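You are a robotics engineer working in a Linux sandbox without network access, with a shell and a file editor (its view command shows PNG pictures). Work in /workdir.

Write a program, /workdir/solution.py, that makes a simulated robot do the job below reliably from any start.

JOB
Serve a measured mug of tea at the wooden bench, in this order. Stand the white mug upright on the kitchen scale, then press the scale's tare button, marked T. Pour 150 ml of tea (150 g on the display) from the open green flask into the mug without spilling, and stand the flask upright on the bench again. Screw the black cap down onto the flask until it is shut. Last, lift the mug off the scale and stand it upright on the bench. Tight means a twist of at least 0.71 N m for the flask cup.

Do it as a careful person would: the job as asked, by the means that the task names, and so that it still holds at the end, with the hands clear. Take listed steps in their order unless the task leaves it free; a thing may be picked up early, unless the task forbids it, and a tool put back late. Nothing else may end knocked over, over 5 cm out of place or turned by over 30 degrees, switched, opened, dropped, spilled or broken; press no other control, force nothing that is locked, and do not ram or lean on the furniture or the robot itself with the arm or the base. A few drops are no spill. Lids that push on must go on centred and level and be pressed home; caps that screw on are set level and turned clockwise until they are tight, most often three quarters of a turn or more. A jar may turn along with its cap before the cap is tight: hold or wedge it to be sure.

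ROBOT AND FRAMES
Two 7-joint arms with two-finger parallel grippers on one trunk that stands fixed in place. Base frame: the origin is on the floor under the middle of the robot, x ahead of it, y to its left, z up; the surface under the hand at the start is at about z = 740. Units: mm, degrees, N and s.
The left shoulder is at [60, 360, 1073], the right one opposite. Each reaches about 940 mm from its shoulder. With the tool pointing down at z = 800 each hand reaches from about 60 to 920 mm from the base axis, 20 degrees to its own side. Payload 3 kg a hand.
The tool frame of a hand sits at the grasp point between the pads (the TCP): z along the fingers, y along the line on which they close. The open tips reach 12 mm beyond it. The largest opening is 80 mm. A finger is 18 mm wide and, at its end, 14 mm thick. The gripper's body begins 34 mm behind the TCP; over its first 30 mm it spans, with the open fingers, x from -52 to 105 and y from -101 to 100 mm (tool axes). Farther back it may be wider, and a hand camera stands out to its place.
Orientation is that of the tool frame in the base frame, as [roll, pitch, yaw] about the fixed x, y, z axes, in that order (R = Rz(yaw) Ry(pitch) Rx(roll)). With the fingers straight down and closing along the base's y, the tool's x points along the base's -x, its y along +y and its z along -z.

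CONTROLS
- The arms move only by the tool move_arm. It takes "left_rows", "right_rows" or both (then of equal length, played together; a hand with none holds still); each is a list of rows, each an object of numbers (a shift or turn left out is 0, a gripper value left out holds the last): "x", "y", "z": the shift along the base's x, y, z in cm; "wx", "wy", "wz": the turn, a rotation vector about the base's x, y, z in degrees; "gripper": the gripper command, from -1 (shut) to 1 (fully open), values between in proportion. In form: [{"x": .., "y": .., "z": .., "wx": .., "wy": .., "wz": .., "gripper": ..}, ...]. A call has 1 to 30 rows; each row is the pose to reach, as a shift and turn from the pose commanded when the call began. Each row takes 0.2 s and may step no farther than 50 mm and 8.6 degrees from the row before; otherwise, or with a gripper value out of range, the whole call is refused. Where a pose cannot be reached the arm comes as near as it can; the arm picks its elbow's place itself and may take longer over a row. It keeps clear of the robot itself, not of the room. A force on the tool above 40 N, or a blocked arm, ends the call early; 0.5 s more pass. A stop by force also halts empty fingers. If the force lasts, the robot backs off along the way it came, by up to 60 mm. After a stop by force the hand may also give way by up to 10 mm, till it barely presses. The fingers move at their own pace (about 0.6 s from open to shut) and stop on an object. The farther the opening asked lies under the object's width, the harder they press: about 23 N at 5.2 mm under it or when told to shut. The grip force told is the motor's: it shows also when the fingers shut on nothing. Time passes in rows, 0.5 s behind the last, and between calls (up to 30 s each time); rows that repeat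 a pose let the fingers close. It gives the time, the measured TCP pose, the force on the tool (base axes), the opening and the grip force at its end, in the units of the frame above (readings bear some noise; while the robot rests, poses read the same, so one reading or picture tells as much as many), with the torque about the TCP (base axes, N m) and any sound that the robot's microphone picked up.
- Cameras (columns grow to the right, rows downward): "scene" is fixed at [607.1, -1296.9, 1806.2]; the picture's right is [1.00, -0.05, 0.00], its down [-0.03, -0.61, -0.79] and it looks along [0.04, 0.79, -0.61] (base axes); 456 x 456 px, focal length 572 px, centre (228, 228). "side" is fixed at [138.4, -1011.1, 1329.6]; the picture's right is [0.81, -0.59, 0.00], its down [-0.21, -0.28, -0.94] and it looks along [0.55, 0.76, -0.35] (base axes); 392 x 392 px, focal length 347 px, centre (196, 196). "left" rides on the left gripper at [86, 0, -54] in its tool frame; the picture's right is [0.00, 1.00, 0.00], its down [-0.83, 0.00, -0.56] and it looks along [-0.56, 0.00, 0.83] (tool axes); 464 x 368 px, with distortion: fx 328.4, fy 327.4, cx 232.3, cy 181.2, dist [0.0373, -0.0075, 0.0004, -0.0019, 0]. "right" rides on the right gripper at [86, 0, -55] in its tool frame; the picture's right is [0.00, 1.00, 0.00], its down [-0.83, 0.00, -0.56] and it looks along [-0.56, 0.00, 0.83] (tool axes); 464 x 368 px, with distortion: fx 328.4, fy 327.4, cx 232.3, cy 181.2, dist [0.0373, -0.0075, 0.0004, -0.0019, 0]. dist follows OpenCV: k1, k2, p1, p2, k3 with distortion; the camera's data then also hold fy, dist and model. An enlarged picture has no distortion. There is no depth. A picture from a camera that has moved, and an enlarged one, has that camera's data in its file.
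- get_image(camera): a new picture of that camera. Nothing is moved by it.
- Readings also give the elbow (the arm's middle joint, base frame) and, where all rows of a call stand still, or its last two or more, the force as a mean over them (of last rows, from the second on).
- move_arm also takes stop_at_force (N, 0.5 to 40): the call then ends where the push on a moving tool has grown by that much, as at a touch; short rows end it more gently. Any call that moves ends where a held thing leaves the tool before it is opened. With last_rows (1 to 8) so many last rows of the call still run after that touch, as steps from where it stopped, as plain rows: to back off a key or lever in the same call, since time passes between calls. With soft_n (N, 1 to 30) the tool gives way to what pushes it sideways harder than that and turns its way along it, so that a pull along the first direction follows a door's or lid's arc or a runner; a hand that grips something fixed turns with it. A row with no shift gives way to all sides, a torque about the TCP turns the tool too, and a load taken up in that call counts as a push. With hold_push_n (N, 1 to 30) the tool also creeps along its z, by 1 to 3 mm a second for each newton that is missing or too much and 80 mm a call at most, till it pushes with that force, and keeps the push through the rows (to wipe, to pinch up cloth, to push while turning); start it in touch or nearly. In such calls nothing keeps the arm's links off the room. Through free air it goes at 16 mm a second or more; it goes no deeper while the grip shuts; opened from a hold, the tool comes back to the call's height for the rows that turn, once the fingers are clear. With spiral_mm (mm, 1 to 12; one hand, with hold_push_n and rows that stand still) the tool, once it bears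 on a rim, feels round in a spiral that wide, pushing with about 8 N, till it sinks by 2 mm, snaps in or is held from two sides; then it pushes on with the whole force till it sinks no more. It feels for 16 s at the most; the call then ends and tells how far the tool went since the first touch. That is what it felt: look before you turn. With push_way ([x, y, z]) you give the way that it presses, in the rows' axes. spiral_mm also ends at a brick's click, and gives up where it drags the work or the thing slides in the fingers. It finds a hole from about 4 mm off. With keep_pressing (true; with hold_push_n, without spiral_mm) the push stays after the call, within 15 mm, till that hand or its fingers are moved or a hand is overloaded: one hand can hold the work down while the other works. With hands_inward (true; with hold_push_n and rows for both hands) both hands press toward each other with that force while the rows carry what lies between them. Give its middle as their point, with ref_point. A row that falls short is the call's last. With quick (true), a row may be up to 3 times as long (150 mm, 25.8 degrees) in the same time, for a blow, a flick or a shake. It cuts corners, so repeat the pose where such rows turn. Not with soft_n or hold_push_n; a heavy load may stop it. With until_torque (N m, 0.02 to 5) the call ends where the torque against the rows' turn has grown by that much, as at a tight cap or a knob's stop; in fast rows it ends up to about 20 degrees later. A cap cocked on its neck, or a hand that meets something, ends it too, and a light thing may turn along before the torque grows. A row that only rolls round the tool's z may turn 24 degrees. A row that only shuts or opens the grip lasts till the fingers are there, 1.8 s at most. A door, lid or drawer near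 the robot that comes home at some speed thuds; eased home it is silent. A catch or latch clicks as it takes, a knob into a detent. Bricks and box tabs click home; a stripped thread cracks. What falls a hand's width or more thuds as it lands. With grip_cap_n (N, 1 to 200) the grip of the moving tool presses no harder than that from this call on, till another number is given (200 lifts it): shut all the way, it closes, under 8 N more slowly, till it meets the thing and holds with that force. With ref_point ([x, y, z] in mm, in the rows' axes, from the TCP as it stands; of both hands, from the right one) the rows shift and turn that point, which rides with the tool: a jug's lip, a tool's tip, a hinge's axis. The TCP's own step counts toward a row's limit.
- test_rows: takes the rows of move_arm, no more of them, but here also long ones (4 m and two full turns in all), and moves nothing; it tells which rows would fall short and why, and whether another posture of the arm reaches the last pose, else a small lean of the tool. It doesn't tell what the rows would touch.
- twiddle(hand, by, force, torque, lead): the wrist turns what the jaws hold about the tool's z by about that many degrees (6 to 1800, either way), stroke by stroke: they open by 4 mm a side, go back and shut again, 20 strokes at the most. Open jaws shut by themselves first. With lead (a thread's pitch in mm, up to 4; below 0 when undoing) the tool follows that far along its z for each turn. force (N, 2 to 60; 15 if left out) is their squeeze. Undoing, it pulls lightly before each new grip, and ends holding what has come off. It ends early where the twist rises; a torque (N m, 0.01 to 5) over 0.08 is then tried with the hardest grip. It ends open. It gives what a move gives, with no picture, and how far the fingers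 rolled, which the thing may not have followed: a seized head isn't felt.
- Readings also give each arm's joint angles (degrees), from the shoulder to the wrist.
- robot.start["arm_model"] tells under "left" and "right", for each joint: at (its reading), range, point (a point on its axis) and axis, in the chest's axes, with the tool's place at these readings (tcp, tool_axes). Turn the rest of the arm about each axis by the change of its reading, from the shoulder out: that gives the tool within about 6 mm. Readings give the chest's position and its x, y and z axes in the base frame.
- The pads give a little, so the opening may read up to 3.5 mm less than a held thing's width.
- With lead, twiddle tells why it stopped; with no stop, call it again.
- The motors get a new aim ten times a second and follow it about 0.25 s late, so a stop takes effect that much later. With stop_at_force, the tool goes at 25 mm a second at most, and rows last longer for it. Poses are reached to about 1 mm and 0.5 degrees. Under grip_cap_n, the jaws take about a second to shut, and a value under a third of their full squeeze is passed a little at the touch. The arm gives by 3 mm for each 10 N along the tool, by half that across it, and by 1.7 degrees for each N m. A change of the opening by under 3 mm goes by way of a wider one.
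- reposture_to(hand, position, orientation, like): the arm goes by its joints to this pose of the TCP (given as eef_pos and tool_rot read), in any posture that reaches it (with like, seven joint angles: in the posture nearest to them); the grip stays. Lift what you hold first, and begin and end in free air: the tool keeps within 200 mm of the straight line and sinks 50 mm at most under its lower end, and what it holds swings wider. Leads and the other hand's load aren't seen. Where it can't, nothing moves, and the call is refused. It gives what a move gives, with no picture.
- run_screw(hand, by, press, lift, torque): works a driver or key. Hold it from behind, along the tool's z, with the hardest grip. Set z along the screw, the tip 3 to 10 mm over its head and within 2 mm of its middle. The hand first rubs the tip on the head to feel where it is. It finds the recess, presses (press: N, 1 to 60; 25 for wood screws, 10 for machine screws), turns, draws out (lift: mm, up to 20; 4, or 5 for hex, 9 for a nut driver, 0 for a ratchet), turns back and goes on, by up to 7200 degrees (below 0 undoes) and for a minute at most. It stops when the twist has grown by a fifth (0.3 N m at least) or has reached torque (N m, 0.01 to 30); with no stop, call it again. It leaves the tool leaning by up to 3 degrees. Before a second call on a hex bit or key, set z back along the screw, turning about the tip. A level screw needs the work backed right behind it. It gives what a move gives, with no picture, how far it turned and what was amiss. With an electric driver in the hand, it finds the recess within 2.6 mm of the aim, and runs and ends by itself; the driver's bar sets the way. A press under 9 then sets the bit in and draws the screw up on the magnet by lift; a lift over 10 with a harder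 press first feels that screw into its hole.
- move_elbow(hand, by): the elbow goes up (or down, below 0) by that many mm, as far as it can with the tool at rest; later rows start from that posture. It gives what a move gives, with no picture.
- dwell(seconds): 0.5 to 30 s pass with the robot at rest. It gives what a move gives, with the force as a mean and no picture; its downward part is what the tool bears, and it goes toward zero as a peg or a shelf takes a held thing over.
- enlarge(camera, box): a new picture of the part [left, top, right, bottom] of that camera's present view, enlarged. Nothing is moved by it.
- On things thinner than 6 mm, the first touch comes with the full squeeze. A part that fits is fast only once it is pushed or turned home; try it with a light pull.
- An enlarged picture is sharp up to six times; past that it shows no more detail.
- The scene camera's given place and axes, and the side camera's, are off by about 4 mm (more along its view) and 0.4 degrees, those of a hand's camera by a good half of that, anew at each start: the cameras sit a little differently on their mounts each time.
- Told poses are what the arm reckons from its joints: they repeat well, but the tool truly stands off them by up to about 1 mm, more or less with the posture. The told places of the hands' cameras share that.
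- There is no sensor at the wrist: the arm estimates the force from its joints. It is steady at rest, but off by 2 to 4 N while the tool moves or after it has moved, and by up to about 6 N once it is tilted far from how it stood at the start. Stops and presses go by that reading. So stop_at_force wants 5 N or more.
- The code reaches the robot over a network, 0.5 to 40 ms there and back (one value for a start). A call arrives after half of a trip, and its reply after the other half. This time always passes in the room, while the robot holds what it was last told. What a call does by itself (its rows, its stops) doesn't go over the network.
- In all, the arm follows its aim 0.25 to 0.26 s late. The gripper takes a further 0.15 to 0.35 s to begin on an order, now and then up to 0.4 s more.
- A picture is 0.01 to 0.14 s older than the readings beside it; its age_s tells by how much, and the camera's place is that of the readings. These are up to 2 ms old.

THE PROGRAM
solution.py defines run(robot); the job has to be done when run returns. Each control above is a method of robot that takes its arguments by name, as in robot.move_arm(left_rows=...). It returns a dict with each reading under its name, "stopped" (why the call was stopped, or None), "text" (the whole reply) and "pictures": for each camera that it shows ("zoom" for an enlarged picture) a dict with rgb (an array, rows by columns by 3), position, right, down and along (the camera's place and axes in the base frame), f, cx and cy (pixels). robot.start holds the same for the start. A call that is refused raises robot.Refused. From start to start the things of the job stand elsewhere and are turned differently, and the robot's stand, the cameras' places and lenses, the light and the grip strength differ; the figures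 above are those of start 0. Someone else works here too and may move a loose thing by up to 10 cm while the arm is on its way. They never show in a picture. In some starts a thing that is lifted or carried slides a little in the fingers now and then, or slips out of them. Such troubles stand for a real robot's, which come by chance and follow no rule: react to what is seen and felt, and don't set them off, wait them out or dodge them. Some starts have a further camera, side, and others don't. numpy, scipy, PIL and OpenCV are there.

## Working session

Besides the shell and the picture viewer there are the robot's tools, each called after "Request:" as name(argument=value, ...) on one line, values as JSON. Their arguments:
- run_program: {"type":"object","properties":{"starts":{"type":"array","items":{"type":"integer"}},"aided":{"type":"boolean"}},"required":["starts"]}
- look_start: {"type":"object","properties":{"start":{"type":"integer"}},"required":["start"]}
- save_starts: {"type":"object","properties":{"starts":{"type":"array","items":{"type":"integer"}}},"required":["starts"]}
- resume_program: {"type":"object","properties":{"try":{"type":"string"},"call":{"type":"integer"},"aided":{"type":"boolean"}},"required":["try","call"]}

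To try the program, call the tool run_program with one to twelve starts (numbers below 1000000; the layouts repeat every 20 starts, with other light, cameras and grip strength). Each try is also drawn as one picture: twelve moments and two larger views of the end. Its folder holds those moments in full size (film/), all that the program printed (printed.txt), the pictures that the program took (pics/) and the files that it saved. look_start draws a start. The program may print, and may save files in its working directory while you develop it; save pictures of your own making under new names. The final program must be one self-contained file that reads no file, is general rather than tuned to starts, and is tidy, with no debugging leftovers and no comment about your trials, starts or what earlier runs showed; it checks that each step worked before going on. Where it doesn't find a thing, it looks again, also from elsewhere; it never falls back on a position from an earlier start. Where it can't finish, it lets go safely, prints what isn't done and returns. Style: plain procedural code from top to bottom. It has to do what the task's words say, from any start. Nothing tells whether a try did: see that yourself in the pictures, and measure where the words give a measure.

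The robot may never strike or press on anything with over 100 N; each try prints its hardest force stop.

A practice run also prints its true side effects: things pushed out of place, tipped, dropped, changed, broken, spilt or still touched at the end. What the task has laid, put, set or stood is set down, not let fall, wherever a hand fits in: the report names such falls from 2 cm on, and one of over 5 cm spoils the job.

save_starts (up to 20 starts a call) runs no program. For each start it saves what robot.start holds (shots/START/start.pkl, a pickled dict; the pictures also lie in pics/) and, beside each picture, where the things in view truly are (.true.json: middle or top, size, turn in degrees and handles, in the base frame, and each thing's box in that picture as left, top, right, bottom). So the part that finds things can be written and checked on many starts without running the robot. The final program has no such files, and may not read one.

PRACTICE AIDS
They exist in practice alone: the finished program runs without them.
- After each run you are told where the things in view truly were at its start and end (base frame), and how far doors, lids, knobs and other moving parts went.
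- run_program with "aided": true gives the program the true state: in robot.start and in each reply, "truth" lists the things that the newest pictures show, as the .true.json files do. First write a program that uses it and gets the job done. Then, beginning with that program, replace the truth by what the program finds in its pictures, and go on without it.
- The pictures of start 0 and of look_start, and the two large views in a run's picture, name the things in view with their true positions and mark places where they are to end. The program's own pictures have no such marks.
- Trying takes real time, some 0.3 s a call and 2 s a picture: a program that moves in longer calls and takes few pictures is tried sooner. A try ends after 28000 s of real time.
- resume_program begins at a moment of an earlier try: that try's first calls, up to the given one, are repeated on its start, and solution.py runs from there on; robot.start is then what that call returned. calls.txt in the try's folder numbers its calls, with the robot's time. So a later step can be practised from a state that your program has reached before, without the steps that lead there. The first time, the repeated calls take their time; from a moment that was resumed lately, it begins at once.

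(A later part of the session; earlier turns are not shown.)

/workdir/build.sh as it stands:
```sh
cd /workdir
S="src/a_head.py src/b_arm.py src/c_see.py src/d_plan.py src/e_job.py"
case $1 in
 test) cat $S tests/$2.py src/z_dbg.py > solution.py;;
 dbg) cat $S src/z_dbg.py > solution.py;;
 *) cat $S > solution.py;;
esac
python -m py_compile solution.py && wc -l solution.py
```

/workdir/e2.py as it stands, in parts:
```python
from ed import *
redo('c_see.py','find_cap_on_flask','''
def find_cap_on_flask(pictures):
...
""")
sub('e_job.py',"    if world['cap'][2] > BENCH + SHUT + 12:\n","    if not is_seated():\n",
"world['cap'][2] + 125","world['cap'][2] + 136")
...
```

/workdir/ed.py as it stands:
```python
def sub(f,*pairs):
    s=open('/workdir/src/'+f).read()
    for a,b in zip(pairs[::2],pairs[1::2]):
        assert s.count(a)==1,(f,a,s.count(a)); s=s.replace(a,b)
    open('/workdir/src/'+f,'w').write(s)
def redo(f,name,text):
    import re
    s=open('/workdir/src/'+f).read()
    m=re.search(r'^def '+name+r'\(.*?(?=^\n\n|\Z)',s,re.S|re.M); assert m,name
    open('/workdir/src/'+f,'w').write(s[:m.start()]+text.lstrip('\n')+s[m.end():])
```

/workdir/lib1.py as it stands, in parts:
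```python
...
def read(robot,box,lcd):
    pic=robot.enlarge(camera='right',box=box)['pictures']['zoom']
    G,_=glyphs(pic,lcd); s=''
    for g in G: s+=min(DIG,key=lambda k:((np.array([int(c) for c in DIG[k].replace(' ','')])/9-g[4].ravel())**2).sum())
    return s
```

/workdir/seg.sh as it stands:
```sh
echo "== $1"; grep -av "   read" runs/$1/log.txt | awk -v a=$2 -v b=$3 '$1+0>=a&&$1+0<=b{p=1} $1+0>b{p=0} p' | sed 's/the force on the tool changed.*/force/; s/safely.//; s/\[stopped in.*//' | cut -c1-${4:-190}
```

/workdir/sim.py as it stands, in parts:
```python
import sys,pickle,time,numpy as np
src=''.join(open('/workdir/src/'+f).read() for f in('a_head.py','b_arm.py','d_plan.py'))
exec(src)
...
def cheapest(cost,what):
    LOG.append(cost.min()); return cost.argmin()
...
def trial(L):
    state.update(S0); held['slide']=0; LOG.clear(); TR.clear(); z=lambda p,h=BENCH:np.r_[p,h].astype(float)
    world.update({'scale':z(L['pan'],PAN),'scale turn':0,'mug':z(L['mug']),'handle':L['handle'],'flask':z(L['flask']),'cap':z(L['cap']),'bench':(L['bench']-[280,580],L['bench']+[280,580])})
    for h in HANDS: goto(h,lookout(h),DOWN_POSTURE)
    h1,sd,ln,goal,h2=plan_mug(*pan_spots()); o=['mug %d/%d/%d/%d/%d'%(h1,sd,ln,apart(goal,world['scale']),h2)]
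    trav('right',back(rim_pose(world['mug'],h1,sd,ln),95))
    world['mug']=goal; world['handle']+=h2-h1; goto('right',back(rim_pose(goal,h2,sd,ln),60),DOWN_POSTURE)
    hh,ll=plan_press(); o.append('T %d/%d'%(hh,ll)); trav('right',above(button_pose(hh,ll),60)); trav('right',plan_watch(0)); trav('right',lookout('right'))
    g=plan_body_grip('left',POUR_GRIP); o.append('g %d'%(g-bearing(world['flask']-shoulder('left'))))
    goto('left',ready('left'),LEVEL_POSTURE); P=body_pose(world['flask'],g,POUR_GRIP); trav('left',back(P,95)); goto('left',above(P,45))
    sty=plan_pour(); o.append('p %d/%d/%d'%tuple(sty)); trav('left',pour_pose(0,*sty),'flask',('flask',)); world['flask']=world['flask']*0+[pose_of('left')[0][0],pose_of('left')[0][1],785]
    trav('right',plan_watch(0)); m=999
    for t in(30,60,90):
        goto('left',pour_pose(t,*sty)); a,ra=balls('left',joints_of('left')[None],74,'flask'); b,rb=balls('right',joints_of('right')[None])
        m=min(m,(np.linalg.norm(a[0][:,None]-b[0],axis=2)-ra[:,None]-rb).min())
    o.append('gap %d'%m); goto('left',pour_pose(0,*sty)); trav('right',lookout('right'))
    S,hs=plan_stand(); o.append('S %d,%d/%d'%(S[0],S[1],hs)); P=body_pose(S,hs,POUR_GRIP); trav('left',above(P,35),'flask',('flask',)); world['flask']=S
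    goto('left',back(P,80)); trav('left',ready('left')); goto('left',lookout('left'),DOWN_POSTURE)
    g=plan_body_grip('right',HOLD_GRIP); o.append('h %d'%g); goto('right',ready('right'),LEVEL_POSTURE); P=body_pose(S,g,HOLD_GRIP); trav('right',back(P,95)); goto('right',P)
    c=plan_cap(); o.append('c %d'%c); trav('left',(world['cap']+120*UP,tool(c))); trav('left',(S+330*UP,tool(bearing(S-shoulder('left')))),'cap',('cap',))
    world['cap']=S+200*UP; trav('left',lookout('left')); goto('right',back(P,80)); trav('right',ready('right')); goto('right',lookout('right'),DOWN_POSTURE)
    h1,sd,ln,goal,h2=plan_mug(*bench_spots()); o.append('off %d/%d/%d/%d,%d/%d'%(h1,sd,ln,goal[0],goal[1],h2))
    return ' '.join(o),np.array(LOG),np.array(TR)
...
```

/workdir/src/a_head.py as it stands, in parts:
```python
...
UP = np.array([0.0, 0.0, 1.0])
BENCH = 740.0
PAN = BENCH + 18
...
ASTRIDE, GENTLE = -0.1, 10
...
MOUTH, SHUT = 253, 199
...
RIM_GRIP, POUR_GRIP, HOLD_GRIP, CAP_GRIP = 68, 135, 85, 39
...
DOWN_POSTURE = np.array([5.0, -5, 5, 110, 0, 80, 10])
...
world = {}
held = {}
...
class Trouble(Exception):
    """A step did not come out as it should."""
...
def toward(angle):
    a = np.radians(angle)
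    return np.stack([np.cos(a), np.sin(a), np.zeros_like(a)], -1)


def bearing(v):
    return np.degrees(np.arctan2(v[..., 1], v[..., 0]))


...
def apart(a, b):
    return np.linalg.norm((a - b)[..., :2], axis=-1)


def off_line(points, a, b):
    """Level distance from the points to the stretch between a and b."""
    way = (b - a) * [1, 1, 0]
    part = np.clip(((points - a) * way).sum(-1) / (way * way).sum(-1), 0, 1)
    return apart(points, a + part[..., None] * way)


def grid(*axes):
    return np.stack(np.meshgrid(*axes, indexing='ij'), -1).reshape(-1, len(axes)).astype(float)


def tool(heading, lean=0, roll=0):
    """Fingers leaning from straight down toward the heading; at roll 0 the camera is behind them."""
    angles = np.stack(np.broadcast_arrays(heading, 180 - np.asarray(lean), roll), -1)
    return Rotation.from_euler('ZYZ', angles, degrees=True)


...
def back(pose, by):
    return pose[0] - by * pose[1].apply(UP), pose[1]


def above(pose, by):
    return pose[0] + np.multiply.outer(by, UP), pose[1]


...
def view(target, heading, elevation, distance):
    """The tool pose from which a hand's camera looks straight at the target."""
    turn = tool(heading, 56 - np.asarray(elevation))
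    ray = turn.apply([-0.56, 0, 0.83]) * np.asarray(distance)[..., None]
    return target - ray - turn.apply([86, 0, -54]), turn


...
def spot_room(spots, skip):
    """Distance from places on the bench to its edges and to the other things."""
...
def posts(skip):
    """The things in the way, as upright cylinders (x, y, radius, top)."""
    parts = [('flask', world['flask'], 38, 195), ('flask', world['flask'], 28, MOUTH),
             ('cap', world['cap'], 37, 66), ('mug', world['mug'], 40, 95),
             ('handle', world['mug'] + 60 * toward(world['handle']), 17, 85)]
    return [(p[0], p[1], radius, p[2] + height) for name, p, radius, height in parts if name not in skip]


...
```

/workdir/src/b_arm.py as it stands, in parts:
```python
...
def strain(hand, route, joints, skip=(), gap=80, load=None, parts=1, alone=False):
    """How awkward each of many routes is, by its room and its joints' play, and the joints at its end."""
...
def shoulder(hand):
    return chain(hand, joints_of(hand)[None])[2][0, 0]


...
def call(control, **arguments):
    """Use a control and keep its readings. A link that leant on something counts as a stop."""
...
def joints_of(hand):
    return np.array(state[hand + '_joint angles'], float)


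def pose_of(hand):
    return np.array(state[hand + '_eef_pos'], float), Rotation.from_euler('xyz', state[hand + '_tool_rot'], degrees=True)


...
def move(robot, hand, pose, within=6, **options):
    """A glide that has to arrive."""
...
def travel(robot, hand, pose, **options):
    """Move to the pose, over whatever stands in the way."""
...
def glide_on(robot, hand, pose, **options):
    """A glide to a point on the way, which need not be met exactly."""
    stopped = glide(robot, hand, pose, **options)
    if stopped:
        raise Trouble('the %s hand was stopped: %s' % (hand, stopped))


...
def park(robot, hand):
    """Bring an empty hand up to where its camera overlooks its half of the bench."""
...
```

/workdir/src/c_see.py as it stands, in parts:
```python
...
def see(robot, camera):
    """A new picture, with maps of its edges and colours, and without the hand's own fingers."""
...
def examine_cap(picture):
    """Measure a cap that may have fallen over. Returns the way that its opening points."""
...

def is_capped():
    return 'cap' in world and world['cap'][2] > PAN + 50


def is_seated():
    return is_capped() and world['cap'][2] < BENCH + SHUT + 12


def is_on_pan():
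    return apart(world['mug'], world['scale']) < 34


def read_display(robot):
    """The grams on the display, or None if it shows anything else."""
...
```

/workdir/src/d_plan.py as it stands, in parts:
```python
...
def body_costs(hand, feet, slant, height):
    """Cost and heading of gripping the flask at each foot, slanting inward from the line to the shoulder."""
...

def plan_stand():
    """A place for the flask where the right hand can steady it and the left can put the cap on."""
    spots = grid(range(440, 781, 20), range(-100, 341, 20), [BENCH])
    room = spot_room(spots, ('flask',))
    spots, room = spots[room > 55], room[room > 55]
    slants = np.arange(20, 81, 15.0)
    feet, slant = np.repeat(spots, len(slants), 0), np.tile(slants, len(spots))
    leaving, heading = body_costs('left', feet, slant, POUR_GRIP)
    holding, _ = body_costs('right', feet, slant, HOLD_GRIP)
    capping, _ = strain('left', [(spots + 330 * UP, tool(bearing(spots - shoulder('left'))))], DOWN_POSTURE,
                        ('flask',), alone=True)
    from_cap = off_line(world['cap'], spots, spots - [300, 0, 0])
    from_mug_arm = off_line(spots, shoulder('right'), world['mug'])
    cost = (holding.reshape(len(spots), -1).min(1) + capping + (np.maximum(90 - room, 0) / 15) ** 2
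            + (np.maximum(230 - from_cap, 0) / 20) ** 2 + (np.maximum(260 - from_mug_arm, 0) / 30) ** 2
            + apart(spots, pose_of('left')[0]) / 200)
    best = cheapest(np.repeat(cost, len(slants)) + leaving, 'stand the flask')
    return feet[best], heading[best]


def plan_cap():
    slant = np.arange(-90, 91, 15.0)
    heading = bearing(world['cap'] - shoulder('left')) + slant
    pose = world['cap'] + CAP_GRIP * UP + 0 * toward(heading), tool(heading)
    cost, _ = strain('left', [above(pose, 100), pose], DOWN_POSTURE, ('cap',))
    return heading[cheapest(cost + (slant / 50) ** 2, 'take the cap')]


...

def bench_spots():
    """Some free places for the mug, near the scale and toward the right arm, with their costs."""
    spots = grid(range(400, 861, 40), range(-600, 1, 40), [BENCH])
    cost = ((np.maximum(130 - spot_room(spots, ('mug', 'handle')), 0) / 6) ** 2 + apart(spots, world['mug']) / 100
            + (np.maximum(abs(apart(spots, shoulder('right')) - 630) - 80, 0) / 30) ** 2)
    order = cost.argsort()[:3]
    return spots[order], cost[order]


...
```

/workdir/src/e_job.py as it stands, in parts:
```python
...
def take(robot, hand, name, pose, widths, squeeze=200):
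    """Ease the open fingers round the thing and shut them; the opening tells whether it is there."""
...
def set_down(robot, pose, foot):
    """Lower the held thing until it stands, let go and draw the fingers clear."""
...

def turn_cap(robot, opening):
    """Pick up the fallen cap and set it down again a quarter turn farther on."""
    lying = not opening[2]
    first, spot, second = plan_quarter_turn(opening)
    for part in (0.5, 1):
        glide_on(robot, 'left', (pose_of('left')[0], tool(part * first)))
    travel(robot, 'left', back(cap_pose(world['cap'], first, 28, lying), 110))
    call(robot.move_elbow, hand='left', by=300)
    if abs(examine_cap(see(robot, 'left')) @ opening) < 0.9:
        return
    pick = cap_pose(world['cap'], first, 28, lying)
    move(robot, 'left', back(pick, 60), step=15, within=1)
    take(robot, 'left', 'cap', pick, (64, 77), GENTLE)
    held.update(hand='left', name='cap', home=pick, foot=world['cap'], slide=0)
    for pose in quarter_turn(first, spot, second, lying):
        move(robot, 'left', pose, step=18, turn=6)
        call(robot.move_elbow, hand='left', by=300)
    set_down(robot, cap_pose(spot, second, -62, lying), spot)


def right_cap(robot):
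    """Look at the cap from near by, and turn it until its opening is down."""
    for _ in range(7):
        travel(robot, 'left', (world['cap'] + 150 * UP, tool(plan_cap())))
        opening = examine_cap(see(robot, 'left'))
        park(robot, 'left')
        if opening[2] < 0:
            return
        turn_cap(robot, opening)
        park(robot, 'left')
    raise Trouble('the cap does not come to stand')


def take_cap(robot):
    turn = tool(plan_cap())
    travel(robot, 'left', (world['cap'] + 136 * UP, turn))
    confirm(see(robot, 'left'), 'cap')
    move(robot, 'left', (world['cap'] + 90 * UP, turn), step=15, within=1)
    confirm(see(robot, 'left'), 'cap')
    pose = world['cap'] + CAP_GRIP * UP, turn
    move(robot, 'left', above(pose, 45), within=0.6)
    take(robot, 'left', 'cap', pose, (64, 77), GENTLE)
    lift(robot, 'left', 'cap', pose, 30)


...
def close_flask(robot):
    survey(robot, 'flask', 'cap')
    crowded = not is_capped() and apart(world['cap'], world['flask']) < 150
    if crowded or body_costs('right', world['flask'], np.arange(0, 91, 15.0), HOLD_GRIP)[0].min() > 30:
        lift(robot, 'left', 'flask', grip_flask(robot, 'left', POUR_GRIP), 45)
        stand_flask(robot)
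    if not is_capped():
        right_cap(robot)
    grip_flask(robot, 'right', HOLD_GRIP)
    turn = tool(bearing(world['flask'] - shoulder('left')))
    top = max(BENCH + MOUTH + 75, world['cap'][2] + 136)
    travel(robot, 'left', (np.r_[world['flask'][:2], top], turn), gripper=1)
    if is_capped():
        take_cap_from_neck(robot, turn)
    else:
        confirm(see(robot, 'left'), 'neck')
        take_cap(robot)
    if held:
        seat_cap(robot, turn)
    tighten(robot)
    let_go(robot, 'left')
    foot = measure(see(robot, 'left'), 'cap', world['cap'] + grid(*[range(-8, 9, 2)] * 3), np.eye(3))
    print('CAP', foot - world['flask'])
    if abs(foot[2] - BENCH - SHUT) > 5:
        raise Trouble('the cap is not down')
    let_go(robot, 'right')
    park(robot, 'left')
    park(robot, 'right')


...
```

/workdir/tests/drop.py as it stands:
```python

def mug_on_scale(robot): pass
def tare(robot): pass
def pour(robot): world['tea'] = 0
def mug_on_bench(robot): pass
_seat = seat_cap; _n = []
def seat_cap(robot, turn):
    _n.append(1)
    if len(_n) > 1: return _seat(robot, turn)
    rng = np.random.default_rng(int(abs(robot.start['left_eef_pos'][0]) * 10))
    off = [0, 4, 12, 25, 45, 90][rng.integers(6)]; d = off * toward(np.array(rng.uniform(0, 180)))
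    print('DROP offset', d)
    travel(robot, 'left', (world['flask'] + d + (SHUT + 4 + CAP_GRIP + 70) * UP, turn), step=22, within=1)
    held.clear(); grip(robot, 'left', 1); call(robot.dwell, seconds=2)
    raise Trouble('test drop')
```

```bash
cd /workdir && sh seg.sh 021_start22 50 100 170; sh seg.sh 021_start26 30 75 170
```

```text
== 021_start22
50 pic left close_flask/take_cap
   MEASURE cap s=0.68 [620.5 250.6 740. ] e=[0.5 0.6 0. ]
51 73s close_flask/take_cap/move l p=620,250,824 F=-0,1,-0 w=80.2 q=7,27,4,123,-3,31,2
52 73s close_flask/take_cap/move l p=621,251,824 F=-0,1,0 w=80.2 q=8,27,3,122,-3,31,3
53 76s close_flask/take_cap/take l p=620,250,780 F=-0,1,-0 w=80.2 q=8,33,3,121,-4,26,2
54 78s close_flask/take_cap/take/grip l p=620,250,780 F=-1,1,-0 w=72.2 q=8,33,3,122,-4,26,2
55 79s close_flask/take_cap/lift/move l p=621,251,809 F=1,0,1 w=72.2 q=8,29,3,122,-3,29,2 IN=-0,-0,7 tilt=0
56 pic left close_flask/take_cap/lift/check_load/check_load
   LOAD cap s=0.40 [-3.   0.  -1.5]
PRINT DROP offset [-0.  0.  0.]
57 83s close_flask/seat_cap/travel l p=620,251,1089 F=0,1,-1 w=54.3 q=6,3,5,112,-0,65,0 IN=2,-0,316 tilt=0 [stopped: stopped in row 13 (left hand): the held thing left th
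PRINT While trying to screw the cap on: the cap has slipped out of the fingers.
58 84s clear_hands/let_go/grip r p=535,60,825 F=2,3,-2 w=80.2 q=70,44,-14,118,-118,72,-12
59 86s clear_hands/let_go r p=455,58,825 F=4,4,-1 w=80.2 q=75,40,-10,126,-112,78,-10
60 88s clear_hands/park/travel/move l p=565,200,1227 F=-0,0,1 w=80.2 q=9,6,7,86,4,103,17
61 90s clear_hands/park/travel r p=455,58,1025 F=3,3,-1 w=80.2 q=75,9,-12,137,-113,73,-30
62 93s clear_hands/park/travel/move r p=640,-229,1150 F=2,3,-1 w=80.2 q=53,-4,-27,134,-114,66,-46
63 97s clear_hands/park/swing r p=565,-260,1226 F=-1,1,1 w=80.2 q=10,3,0,90,3,103,10
64 pic left survey/look_down
65 pic right survey/look_down
   FIND flask s=0.49 [544.  61. 740.] e=4
   FIND cap s=0.17 [556.  58. 993.] e=203
   FIND scale s=0.87 [ 610. -101.  758.] e=3
   FIND mug s=0.84 [ 640. -407.  740.] e=1
   HANDLE 245 true -111.0 s=0.76
   FIND cap s=0.61 [622. 253. 740.] e=3
66 pic left close_flask/survey/look_down
67 pic right close_flask/survey/look_down
   FIND flask s=0.49 [544.  61. 740.] e=4
   FIND cap s=0.17 [556.  58. 993.] e=203
   FIND cap s=0.60 [622. 253. 740.] e=3
68 105s close_flask/right_cap/travel l p=565,200,1170 F=1,0,-0 w=80.2 q=9,5,7,96,4,95,16
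69 107s close_flask/right_cap/travel/move l p=622,253,890 F=-0,0,1 w=80.2 q=6,19,4,123,-2,39,1
70 pic left close_flask/right_cap
71 110s close_flask/right_cap/park/travel l p=565,200,1170 F=-0,0,-0 w=80.2 q=9,4,7,96,4,94,16
72 111s close_flask/right_cap/park/travel/move l p=566,200,1226 F=-0,1,1 w=80.2 q=9,6,7,86,4,103,17
73 115s close_flask/grip_flask/swing r p=639,-230,1150 F=1,2,0 w=80.2 q=59,-4,-32,134,-115,66,-46
74 118s close_flask/grip_flask/travel r p=440,59,986 F=2,3,-1 w=80.2 q=78,14,-13,137,-111,75,-26
75 120s close_flask/grip_flask/travel/move r p=439,60,825 F=4,4,-1 w=80.2 q=77,40,-10,127,-110,79,-10
76 pic right close_flask/grip_flask
   MEASURE flask s=0.60 [540.8  60.6 740. ] e=[0.8 0.6 0. ]
77 121s close_flask/grip_flask/move r p=481,60,825 F=3,3,-1 w=80.2 q=74,42,-12,123,-114,76,-11
78 pic right close_flask/grip_flask
   MEASURE flask s=0.58 [539.8  60.1 740. ] e=[-0.2  0.1  0. ]
79 123s close_flask/grip_flask/move r p=490,60,825 F=2,3,-0 w=80.2 q=74,42,-13,122,-114,75,-11
80 124s close_flask/grip_flask/move r p=490,59,825 F=3,3,-1 w=80.2 q=74,42,-13,123,-114,75,-11
81 126s close_flask/grip_flask/take r p=534,60,825 F=2,5,-1 w=80.2 q=70,44,-15,118,-118,72,-12
82 128s close_flask/grip_flask/take/grip r p=534,60,825 F=3,4,-1 w=73.0 q=70,44,-15,118,-118,72,-12
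83 130s close_flask/travel/move l p=540,60,1067 F=0,1,0 w=80.2 q=17,4,15,115,-1,62,1
84 pic left close_flask
   MEASURE neck s=0.52 [540.8  60.6 740. ] e=[0.8 0.6 0. ]
85 133s close_flask/take_cap/travel l p=621,252,1037 F=0,-0,0 w=80.2 q=6,6,5,116,-0,58,1
86 134s close_flask/take_cap/travel/move l p=621,252,876 F=0,1,1 w=80.2 q=7,20,4,123,-2,37,2
87 pic left close_flask/take_cap
   MEASURE cap s=0.71 [620.6 251.9 740. ] e=[0.6 0.9 0. ]
88 136s close_flask/take_cap/move l p=621,253,830 F=-0,-1,-1 w=80.2 q=7,26,4,123,-3,32,2
89 pic left close_flask/take_cap
   MEASURE cap s=0.68 [620.6 251.8 740. ] e=[0.6 0.8 0. ]
90 137s close_flask/take_cap/move l p=620,251,824 F=-0,0,-0 w=80.2 q=7,27,4,123,-3,31,2
91 137s close_flask/take_cap/move l p=621,252,824 F=-0,1,-0 w=80.2 q=7,27,4,122,-3,31,2
92 138s close_flask/take_cap/move l p=621,252,825 F=0,0,0 w=80.2 q=7,27,4,122,-3,31,2
93 140s close_flask/take_cap/take l p=620,252,779 F=-1,0,0 w=80.2 q=8,33,3,121,-4,26,3
94 142s close_flask/take_cap/take/grip l p=620,252,778 F=-0,0,1 w=71.8 q=8,33,3,121,-4,26,3
95 144s close_flask/take_cap/lift/move l p=621,252,809 F=-0,1,-0 w=71.8 q=7,29,4,122,-4,29,2 IN=-1,-1,5 tilt=0
96 pic left close_flask/take_cap/lift/check_load/check_load
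   LOAD cap s=0.40 [-1.5  0.   0. ]
97 147s close_flask/seat_cap/seat_cap/travel l p=621,252,1090 F=1,0,-1 w=71.8 q=6,3,5,112,-0,65,0 IN=-0,-0,6 tilt=0
98 150s close_flask/seat_cap/seat_cap/travel l p=541,61,1089 F=0,1,-1 w=71.8 q=17,2,15,113,-1,64,1 IN=-1,-1,5 tilt=0
99 150s close_flask/seat_cap/seat_cap/travel/move l p=541,61,1052 F=1,2,-0 w=71.8 q=17,4,15,116,-1,60,1 IN=-1,-0,5 tilt=0
100 152s close_flask/seat_cap/seat_cap/grip l p=541,61,1052 F=2,2,-1 w=71.4 q=17,4,15,116,-1,60,1 IN=-1,-1,6 tilt=0
== 021_start26
30 45s close_flask/take_cap/move l p=420,201,831 F=0,0,1 w=79.9 q=13,6,10,157,-2,17,-28
31 pic left close_flask/take_cap
   MEASURE cap s=0.66 [419.7 200.7 740. ] e=[-0.3  0.7  0. ]
32 46s close_flask/take_cap/move l p=420,200,823 F=-1,-0,0 w=79.9 q=14,7,9,157,-4,17,-27
33 47s close_flask/take_cap/move l p=420,201,825 F=1,1,-0 w=79.9 q=14,7,9,157,-4,16,-27
34 48s close_flask/take_cap/move l p=420,201,824 F=-0,1,0 w=79.9 q=14,7,9,157,-4,17,-27
35 50s close_flask/take_cap/take l p=419,200,779 F=0,-0,0 w=79.9 q=16,16,5,155,-9,9,-23
36 52s close_flask/take_cap/take/grip l p=419,201,779 F=-1,-0,-0 w=73.6 q=16,16,5,155,-9,9,-23
37 53s close_flask/take_cap/lift/move l p=420,200,809 F=-1,0,-2 w=73.6 q=14,10,9,156,-6,14,-26 IN=-2,-0,6 tilt=0
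38 pic left close_flask/take_cap/lift/check_load/check_load
   LOAD cap s=0.42 [-1.5  0.   0. ]
PRINT DROP offset [8.26568078 8.69934028 0.        ]
39 56s close_flask/seat_cap/travel l p=420,201,1089 F=1,-1,-1 w=71.0 q=16,-28,7,144,4,64,-33 IN=4,30,285 tilt=21 [heard: thud]
40 57s close_flask/seat_cap/travel l p=449,186,1089 F=2,-0,-2 w=58.8 q=15,-22,8,139,4,63,-30 IN=18,107,316 tilt=0 [stopped: stopped in row 3 (left hand): the held thing l
PRINT While trying to screw the cap on: the cap has slipped out of the fingers.
41 59s clear_hands/let_go/grip r p=683,50,825 F=0,-2,-2 w=79.9 q=58,55,-18,96,-122,60,-16
42 61s clear_hands/let_go r p=602,52,825 F=2,-2,-2 w=79.9 q=64,49,-16,109,-119,68,-14
43 63s clear_hands/park/travel l p=445,199,1209 F=0,0,-2 w=79.9 q=7,-16,11,113,8,98,17
44 64s clear_hands/park/travel/move l p=445,200,1226 F=0,-1,-2 w=79.9 q=7,-16,11,110,8,100,17
45 65s clear_hands/park/travel r p=602,52,944 F=1,-2,-1 w=79.9 q=66,32,-18,116,-120,63,-22
46 68s clear_hands/park/travel/move r p=641,-230,1151 F=0,-2,-2 w=79.9 q=55,-4,-28,133,-114,66,-46
47 72s clear_hands/park/swing r p=445,-260,1226 F=0,-1,-0 w=79.9 q=6,-18,5,113,5,101,11
48 pic left survey/look_down
49 pic right survey/look_down
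   FIND flask s=0.57 [692.  47. 740.] e=4
   FIND cap s=0.08 [683.  41. 939.] e=279
   FIND scale s=0.90 [ 740. -145.  758.] e=5
   FIND mug s=0.75 [ 524. -205.  740.] e=2
   HANDLE 230 true -127.0 s=0.63
   FIND cap s=0.59 [518. 269. 740.] e=3
50 pic left close_flask/survey/look_down
51 pic right close_flask/survey/look_down
   FIND flask s=0.56 [692.  47. 740.] e=4
   FIND cap s=0.08 [683.  41. 939.] e=279
   FIND cap s=0.59 [518. 269. 740.] e=3
52 77s close_flask/right_cap/travel l p=445,201,1210 F=1,-1,0 w=79.9 q=7,-16,11,113,8,98,17
53 79s close_flask/right_cap/travel/move l p=518,269,891 F=-0,1,-0 w=79.9 q=4,5,8,144,-2,32,1
54 pic left close_flask/right_cap
55 82s close_flask/right_cap/park/travel l p=446,201,1210 F=0,1,-2 w=79.9 q=7,-16,11,113,8,98,17
56 83s close_flask/right_cap/park/travel/move l p=446,199,1227 F=1,1,-1 w=79.9 q=7,-15,11,110,8,101,18
57 87s close_flask/grip_flask/swing r p=640,-230,1150 F=0,-2,-2 w=79.9 q=54,-4,-28,133,-114,66,-46
58 90s close_flask/grip_flask/travel r p=588,60,864 F=1,-3,-2 w=79.9 q=68,44,-17,110,-111,68,-20
59 91s close_flask/grip_flask/travel/move r p=588,60,826 F=-1,-2,-0 w=79.9 q=67,50,-16,107,-110,69,-18
60 pic right close_flask/grip_flask
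   MEASURE flask s=0.62 [688.7  48.8 740. ] e=[ 0.7 -0.2  0. ]
61 92s close_flask/grip_flask/move r p=629,57,825 F=-1,-1,-1 w=79.9 q=64,52,-17,101,-112,66,-19
62 pic right close_flask/grip_flask
   MEASURE flask s=0.58 [688.4  49.3 740. ] e=[0.4 0.3 0. ]
63 93s close_flask/grip_flask/move r p=639,55,824 F=1,-2,-0 w=79.9 q=63,53,-17,100,-113,65,-19
64 94s close_flask/grip_flask/move r p=639,55,825 F=1,-2,-1 w=79.9 q=63,53,-17,100,-113,65,-19
65 94s close_flask/grip_flask/move r p=639,56,826 F=1,-2,-0 w=79.9 q=63,53,-17,100,-113,65,-19
66 97s close_flask/grip_flask/take r p=684,50,825 F=-1,-1,-2 w=79.9 q=59,57,-18,93,-114,62,-21
67 98s close_flask/grip_flask/take/grip r p=684,50,825 F=2,-2,-1 w=73.3 q=59,56,-18,93,-115,62,-20
68 101s close_flask/travel/move l p=688,48,1068 F=1,1,-0 w=79.9 q=15,29,15,79,-8,73,4
69 pic left close_flask
   MEASURE neck s=0.49 [688.4  50.4 740. ] e=[0.4 1.4 0. ]
70 102s close_flask/take_cap/travel l p=688,49,1076 F=0,0,-1 w=79.9 q=15,29,15,78,-8,74,4
71 105s close_flask/take_cap/travel/move l p=519,268,876 F=1,-1,0 w=79.9 q=1,7,10,144,-2,29,-14
72 pic left close_flask/take_cap
   MEASURE cap s=0.67 [519.2 267.2 740. ] e=[-0.8  0.2  0. ]
73 106s close_flask/take_cap/move l p=519,267,830 F=1,0,0 w=79.9 q=2,14,9,143,-5,23,-11
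74 pic left close_flask/take_cap
   MEASURE cap s=0.61 [519.5 267.1 740. ] e=[-0.5  0.1  0. ]
75 107s close_flask/take_cap/move l p=519,267,825 F=0,0,-1 w=79.9 q=2,15,8,143,-6,22,-10
```

```bash
cd /workdir && cat > e3.py <<'EOF'
from ed import *
import re
sub('a_head.py',
"""    return [(p[0], p[1], radius, p[2] + height) for name, p, radius, height in parts if name not in skip]
""","""    if 'flask' in skip and is_capped():
        skip += ('cap',)
    return [(p[0], p[1], radius, p[2] + height) for name, p, radius, height in parts if name not in skip]


def is_capped():
    return 'cap' in world and world['cap'][2] > PAN + 50


def is_seated():
    return is_capped() and world['cap'][2] < BENCH + SHUT + 12


def is_on_pan():
    return apart(world['mug'], world['scale']) < 34
""")
sub('c_see.py',"""def is_capped():
    return 'cap' in world and world['cap'][2] > PAN + 50


def is_seated():
    return is_capped() and world['cap'][2] < BENCH + SHUT + 12


def is_on_pan():
    return apart(world['mug'], world['scale']) < 34


""","")
s=open('src/d_plan.py').read()
a=s.index('def plan_stand'); b=s.index('def bench_spots')
s=s[:a]+'''def closing_costs(spots):
    """How awkward it is at each spot for the right hand to steady the flask and for the left to put the cap on."""
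    slants = np.arange(20, 81, 15.0)
    holding, _ = body_costs('right', np.repeat(spots, len(slants), 0), np.tile(slants, len(spots)), HOLD_GRIP)
    over_neck = spots + 330 * UP, tool(bearing(spots - shoulder('left')))
    capping, _ = strain('left', [over_neck], DOWN_POSTURE, ('flask',), alone=True)
    crowding = 0 if is_capped() else (np.maximum(200 - apart(spots, world['cap']), 0) / 9) ** 2
    return holding.reshape(len(spots), -1).min(1) + capping + crowding


def plan_stand():
    """A free place for the flask that suits the work still to come, and the left hand's heading there."""
    spots = grid(range(440, 781, 20), range(-100, 341, 20), [BENCH])
    room = spot_room(spots, ('flask',))
    spots, room = spots[room > 55], room[room > 55]
    slants = np.arange(20, 81, 15.0)
    feet = np.repeat(spots, len(slants), 0)
    leaving, heading = body_costs('left', feet, np.tile(slants, len(spots)), POUR_GRIP)
    from_cap = off_line(world['cap'], spots, spots - [300, 0, 0])
    from_mug_arm = off_line(spots, shoulder('right'), world['mug'])
    cost = (closing_costs(spots) + (np.maximum(90 - room, 0) / 15) ** 2 + apart(spots, pose_of('left')[0]) / 200
            + (np.maximum(230 - from_cap, 0) / 20) ** 2 + (np.maximum(260 - from_mug_arm, 0) / 30) ** 2)
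    best = cheapest(np.repeat(cost, len(slants)) + leaving, 'stand the flask')
    return feet[best], heading[best]


def cap_costs():
    """Costs and headings of gripping the upright cap from straight above."""
    slant = np.arange(-90, 91, 15.0)
    heading = bearing(world['cap'] - shoulder('left')) + slant
    pose = np.tile(world['cap'] + CAP_GRIP * UP, (len(slant), 1)), tool(heading)
    cost, _ = strain('left', [above(pose, 100), pose], DOWN_POSTURE, ('cap',))
    return cost + (slant / 50) ** 2, heading


def plan_cap_view():
    slant, elevation = grid(range(-60, 61, 30), (56, 42, 28)).T
    pose = view(world['cap'] + 33 * UP, bearing(world['cap'] - shoulder('left')) + slant, elevation, 220)
    cost, _ = strain('left', [pose], DOWN_POSTURE)
    best = cheapest(cost + (slant / 50) ** 2 + ((56 - elevation) / 14) ** 2, 'look at the cap')
    return pose[0][best], pose[1][best]


def cap_route(opening, first, spot, second):
    """The hand's poses from the cap to a new spot, with a quarter turn on the way unless the cap is upright."""
    poses = []
    for part, rise, tip in ((0, 0, 0), (0, 30, 0), (0.6, 30, 28), (1, 30, 48), (1, 30, 70), (1, 30, 90), (1, 0, 90)):
        turn = tool(first + part * (second - first), 28 - tip * (opening[2] >= 0))
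        middle = world['cap'] + part * (spot - world['cap']) + (35 + rise) * UP
        poses.append((middle - turn.apply([9, 0, 24] if opening[2] else [-18, 0, 16]), turn))
    return poses


def plan_cap_move(opening):
    """The heading for picking up the stray cap, a free spot for it, and the heading there."""
    ahead = bearing(world['cap'] - shoulder('left'))
    firsts = ahead + np.arange(-150, 61, 30) if opening[2] else bearing(opening) + np.arange(-360, 361, 180)
    seconds = (-30, 0, 30) if opening[2] < 0 else (-130, -110, -90)
    spots = grid(range(440, 741, 60), range(40, 521, 60), [BENCH])
    spot_costs = (np.maximum(170 - spot_room(spots, ('cap',)), 0) / 20) ** 2 + apart(spots, world['cap']) / 80
    index, first, second = grid(spot_costs.argsort()[:12], firsts[abs(firsts - ahead + 55) < 165], seconds).T
    goals = spots[index.astype(int)]
    second += bearing(goals - shoulder('left'))
    route = cap_route(opening, first, goals, second)
    spin = [(pose_of('left')[0] + 0 * goals, tool(part * first)) for part in (0, 0.5, 1)]
    picking, joints = strain('left', spin + [back(route[0], 110), route[0]], joints_of('left'), ('cap',), parts=3)
    putting, _ = strain('left', route[1:] + [back(route[-1], 80)], joints, ('cap',), load='cap', parts=3)
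    wrong_way = toward(first) @ opening < -0.5
    best = cheapest((picking + putting) / 2 + spot_costs[index.astype(int)] + 40 * wrong_way, 'move the cap')
    return first[best], goals[best], second[best]


'''+s[b:]
open('src/d_plan.py','w').write(s)
s=open('src/e_job.py').read()
a=s.index('def turn_cap'); b=s.index('def take_cap(')
s=s[:a]+'''def move_cap(robot, opening):
    """Pick the stray cap up with leaning fingers, and set it down on a free spot and nearer to upright."""
    plan = plan_cap_move(opening)
    for part in (0.5, 1):
        glide_on(robot, 'left', (pose_of('left')[0], tool(part * plan[0])))
    travel(robot, 'left', back(cap_route(opening, *plan)[0], 110))
    call(robot.move_elbow, hand='left', by=300)
    if abs(examine_cap(see(robot, 'left')) @ opening) < 0.9:
        return
    pick, *way, put = cap_route(opening, *plan)
    move(robot, 'left', back(pick, 60), step=15, within=1)
    take(robot, 'left', 'cap', pick, (64, 77), GENTLE)
    held.update(hand='left', name='cap', home=pick, foot=world['cap'], slide=0)
    for pose in way:
        move(robot, 'left', pose, step=18, turn=6)
        call(robot.move_elbow, hand='left', by=300)
    set_down(robot, put, plan[1])


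def ready_cap(robot):
    """See that the cap stands with its opening down where it can be taken from above; if not, bring that about."""
    for _ in range(7):
        travel(robot, 'left', plan_cap_view())
        opening = examine_cap(see(robot, 'left'))
        park(robot, 'left')
        if opening[2] < 0 and cap_costs()[0].min() < 30:
            return
        move_cap(robot, opening)
        park(robot, 'left')
    raise Trouble('the cap does not come to stand')


'''+s[b:]
open('src/e_job.py','w').write(s)
sub('e_job.py',"    turn = tool(plan_cap())\n","    cost, heading = cap_costs()\n    turn = tool(heading[cheapest(cost, 'take the cap')])\n",
"""    crowded = not is_capped() and apart(world['cap'], world['flask']) < 150
    if crowded or body_costs('right', world['flask'], np.arange(0, 91, 15.0), HOLD_GRIP)[0].min() > 30:
""","""    if closing_costs(world['flask'][None])[0] > 30:
""","right_cap(robot)","ready_cap(robot)")
EOF
python e3.py; sed -i "s/c=plan_cap(); o.append/cc,hh=cap_costs(); c=hh[cheapest(cc,'')]; o.append('cl %d'%closing_costs(S[None])[0]); o.append/" sim.py; tail -12 sim.py; timeout 550 python sim.py 0 20 | cut -c1-250
```

```text
    cc,hh=cap_costs(); c=hh[cheapest(cc,'')]; o.append('cl %d'%closing_costs(S[None])[0]); o.append('c %d'%c); trav('left',(world['cap']+120*UP,tool(c))); trav('left',(S+330*UP,tool(bearing(S-shoulder('left')))),'cap',('cap',))
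    world['cap']=S+200*UP; trav('left',lookout('left')); goto('right',back(P,80)); trav('right',ready('right')); goto('right',lookout('right'),DOWN_POSTURE)
    h1,sd,ln,goal,h2=plan_mug(*bench_spots()); o.append('off %d/%d/%d/%d,%d/%d'%(h1,sd,ln,goal[0],goal[1],h2))
    return ' '.join(o),np.array(LOG),np.array(TR)
if __name__=='__main__':
    a,b=int(sys.argv[1]),int(sys.argv[2]); lim=float(sys.argv[3]) if len(sys.argv)>3 else -1
    for s in range(a,b):
        L=layout(s) if s<20 else random_layout(np.random.default_rng(s)); t=time.time()
        o,c,tr=trial(L)
        if max(c.max(),tr.max())>lim:
            print(s,o,'|',' '.join('%.0f'%v for v in c),'|',' '.join('%.0f'%v for v in tr),'| %.1fs'%(time.time()-t))
            if lim>0: print('    ',{k:(np.round(v).astype(int).tolist()) for k,v in L.items()})
0 mug -7/1/10/0/55 T 0/10 g 40 p 18/0/0 gap 70 S 540,100/21 h 3 cl 1 c -6 off 65/1/10/760,-240/9 | 3 1 0 0 0 0 7 1 1 5 | 0 3 0 0 0 0 0 0 0 0 1 0 2 0 1 | 6.9s
1 mug 30/-1/36/12/4 T 60/18 g 40 p 18/0/0 gap 95 S 600,100/9 h 0 cl 1 c -5 off 0/-1/36/760,-280/6 | 10 2 0 0 0 0 4 1 0 9 | 0 2 0 0 0 0 0 0 0 0 1 0 2 0 1 | 7.2s
2 mug -44/1/10/0/25 T 60/10 g 40 p 18/0/0 gap 80 S 540,60/2 h 1 cl 1 c -11 off -14/1/0/640,-320/3 | 2 2 2 0 0 2 12 1 1 4 | 0 3 1 1 0 0 1 1 0 0 1 0 2 0 1 | 8.1s
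3 mug 0/1/28/0/62 T 60/18 g 40 p 18/0/0 gap 99 S 600,40/4 h -3 cl 1 c -10 off 37/1/28/760,-320/3 | 8 2 1 0 0 1 4 1 0 8 | 0 2 0 0 0 0 0 0 0 0 1 0 2 0 1 | 8.0s
4 mug 31/-1/10/0/-27 T 60/10 g 35 p 18/0/0 gap 98 S 600,80/7 h 0 cl 1 c -5 off -22/-1/10/760,-320/3 | 3 1 1 1 0 1 2 1 0 4 | 0 3 0 0 0 0 0 0 0 0 1 0 2 0 1 | 9.3s
5 mug 40/-1/0/0/14 T 0/10 g 50 p 18/0/0 gap 99 S 560,40/2 h -1 cl 1 c -11 off 14/-1/0/760,-400/-3 | 1 1 1 1 1 1 3 1 1 3 | 0 4 0 0 1 0 0 0 0 0 1 0 2 0 1 | 8.2s
6 mug 78/-1/0/0/-12 T 60/10 g 40 p 18/0/0 gap 94 S 440,-20/5 h -3 cl 1 c -53 off -22/-1/0/680,-400/-3 | 3 1 1 0 0 1 6 1 3 4 | 0 4 0 0 0 0 0 0 0 0 1 1 2 0 1 | 8.9s
7 mug -8/-1/0/0/-14 T 0/10 g 40 p 18/0/0 gap 67 S 540,160/27 h 7 cl 1 c -1 off -29/-1/0/680,-240/10 | 2 1 0 0 0 0 8 1 1 4 | 0 4 0 0 0 0 0 0 0 0 1 0 2 0 1 | 8.2s
8 mug -50/1/0/0/33 T 0/10 g 40 p 18/0/0 gap 92 S 560,80/5 h 1 cl 1 c -6 off 18/1/0/760,-320/3 | 1 1 1 0 0 1 2 1 1 3 | 0 4 0 0 0 0 0 0 0 0 1 0 2 0 1 | 8.3s
9 mug -26/-1/0/0/21 T 60/10 g 40 p 18/0/0 gap 85 S 580,60/5 h -1 cl 1 c -10 off 21/-1/0/720,-320/3 | 1 1 1 0 0 1 9 1 0 3 | 0 4 0 0 0 0 0 0 0 0 1 0 2 0 1 | 8.6s
10 mug 13/1/0/0/68 T 0/10 g 40 p 18/0/0 gap 79 S 560,120/24 h 3 cl 1 c -1 off 63/1/0/760,-280/6 | 2 1 0 0 0 0 3 1 1 4 | 0 4 0 0 0 0 0 0 0 0 1 0 2 0 1 | 8.2s
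11 mug -42/-1/0/0/-19 T 60/10 g 65 p 18/0/0 gap 75 S 540,100/21 h 3 cl 1 c -6 off -14/-1/0/720,-280/6 | 2 1 0 3 0 0 6 1 1 4 | 0 4 0 0 0 1 0 0 0 0 1 0 2 0 1 | 7.3s
12 mug 44/1/36/11/53 T 0/18 g 40 p 18/0/0 gap 77 S 540,120/23 h 4 cl 1 c -1 off 43/1/36/760,-240/9 | 13 2 0 0 0 0 3 1 1 12 | 0 2 0 0 0 0 0 0 0 0 1 0 2 0 1 | 7.8s
13 mug 16/-1/0/0/23 T 60/10 g 50 p 18/0/0 gap 79 S 520,120/22 h 6 cl 1 c -1 off 23/-1/0/760,-280/6 | 1 1 0 1 0 0 3 1 1 3 | 0 4 0 0 0 0 0 0 0 0 1 0 2 0 1 | 7.5s
14 mug 13/-1/0/0/24 T 60/10 g 55 p 18/0/0 gap 81 S 540,60/2 h 1 cl 1 c -11 off 24/-1/0/640,-320/3 | 1 1 1 1 0 1 10 1 1 3 | 0 4 0 0 0 0 0 0 0 0 1 0 2 0 1 | 6.8s
15 mug 9/-1/0/0/11 T 0/10 g 40 p 18/0/0 gap 99 S 660,40/6 h -6 cl 1 c -6 off 31/1/0/760,-440/-6 | 1 1 1 0 0 1 2 1 1 3 | 0 4 0 0 0 0 0 0 0 0 1 0 2 0 1 | 7.8s
16 mug -34/1/0/0/14 T 0/10 g 45 p 18/0/0 gap 68 S 500,160/25 h 9 cl 1 c -1 off 9/1/0/720,-240/10 | 1 3 0 0 0 0 5 1 1 3 | 0 4 2 0 0 0 0 0 0 0 1 0 2 0 1 | 6.7s
17 mug 35/-1/0/0/25 T 60/10 g 40 p 18/0/0 gap 76 S 580,120/10 h 2 cl 1 c -5 off 25/-1/0/720,-280/6 | 1 1 0 0 0 0 8 1 1 3 | 0 4 0 0 0 0 0 0 0 0 1 0 2 0 1 | 6.8s
18 mug -22/1/10/0/32 T 0/10 g 40 p 18/0/0 gap 99 S 680,100/12 h -3 cl 1 c 0 off 17/1/10/760,-360/0 | 2 1 1 0 1 1 2 1 0 4 | 0 3 0 0 0 0 0 0 0 0 1 0 2 0 1 | 7.7s
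19 mug -17/1/10/0/26 T 60/10 g 60 p 18/0/0 gap 75 S 440,80/13 h 9 cl 1 c 5 off 6/1/10/680,-280/7 | 1 1 0 4 0 0 5 1 6 3 | 0 3 0 0 1 0 0 0 0 1 1 5 5 0 1 | 7.6s
```

```bash
cd /workdir && sed -i 's/off = \[0, 4, 12, 25, 45, 90\]\[rng.integers(6)\]/off = [0, 8, 14, 25, 35, 45, 60, 90][int(abs(robot.start["right_eef_pos"][1]) * 10) % 8]/' tests/drop.py && sh build.sh test drop
```

```text
1363 solution.py
```

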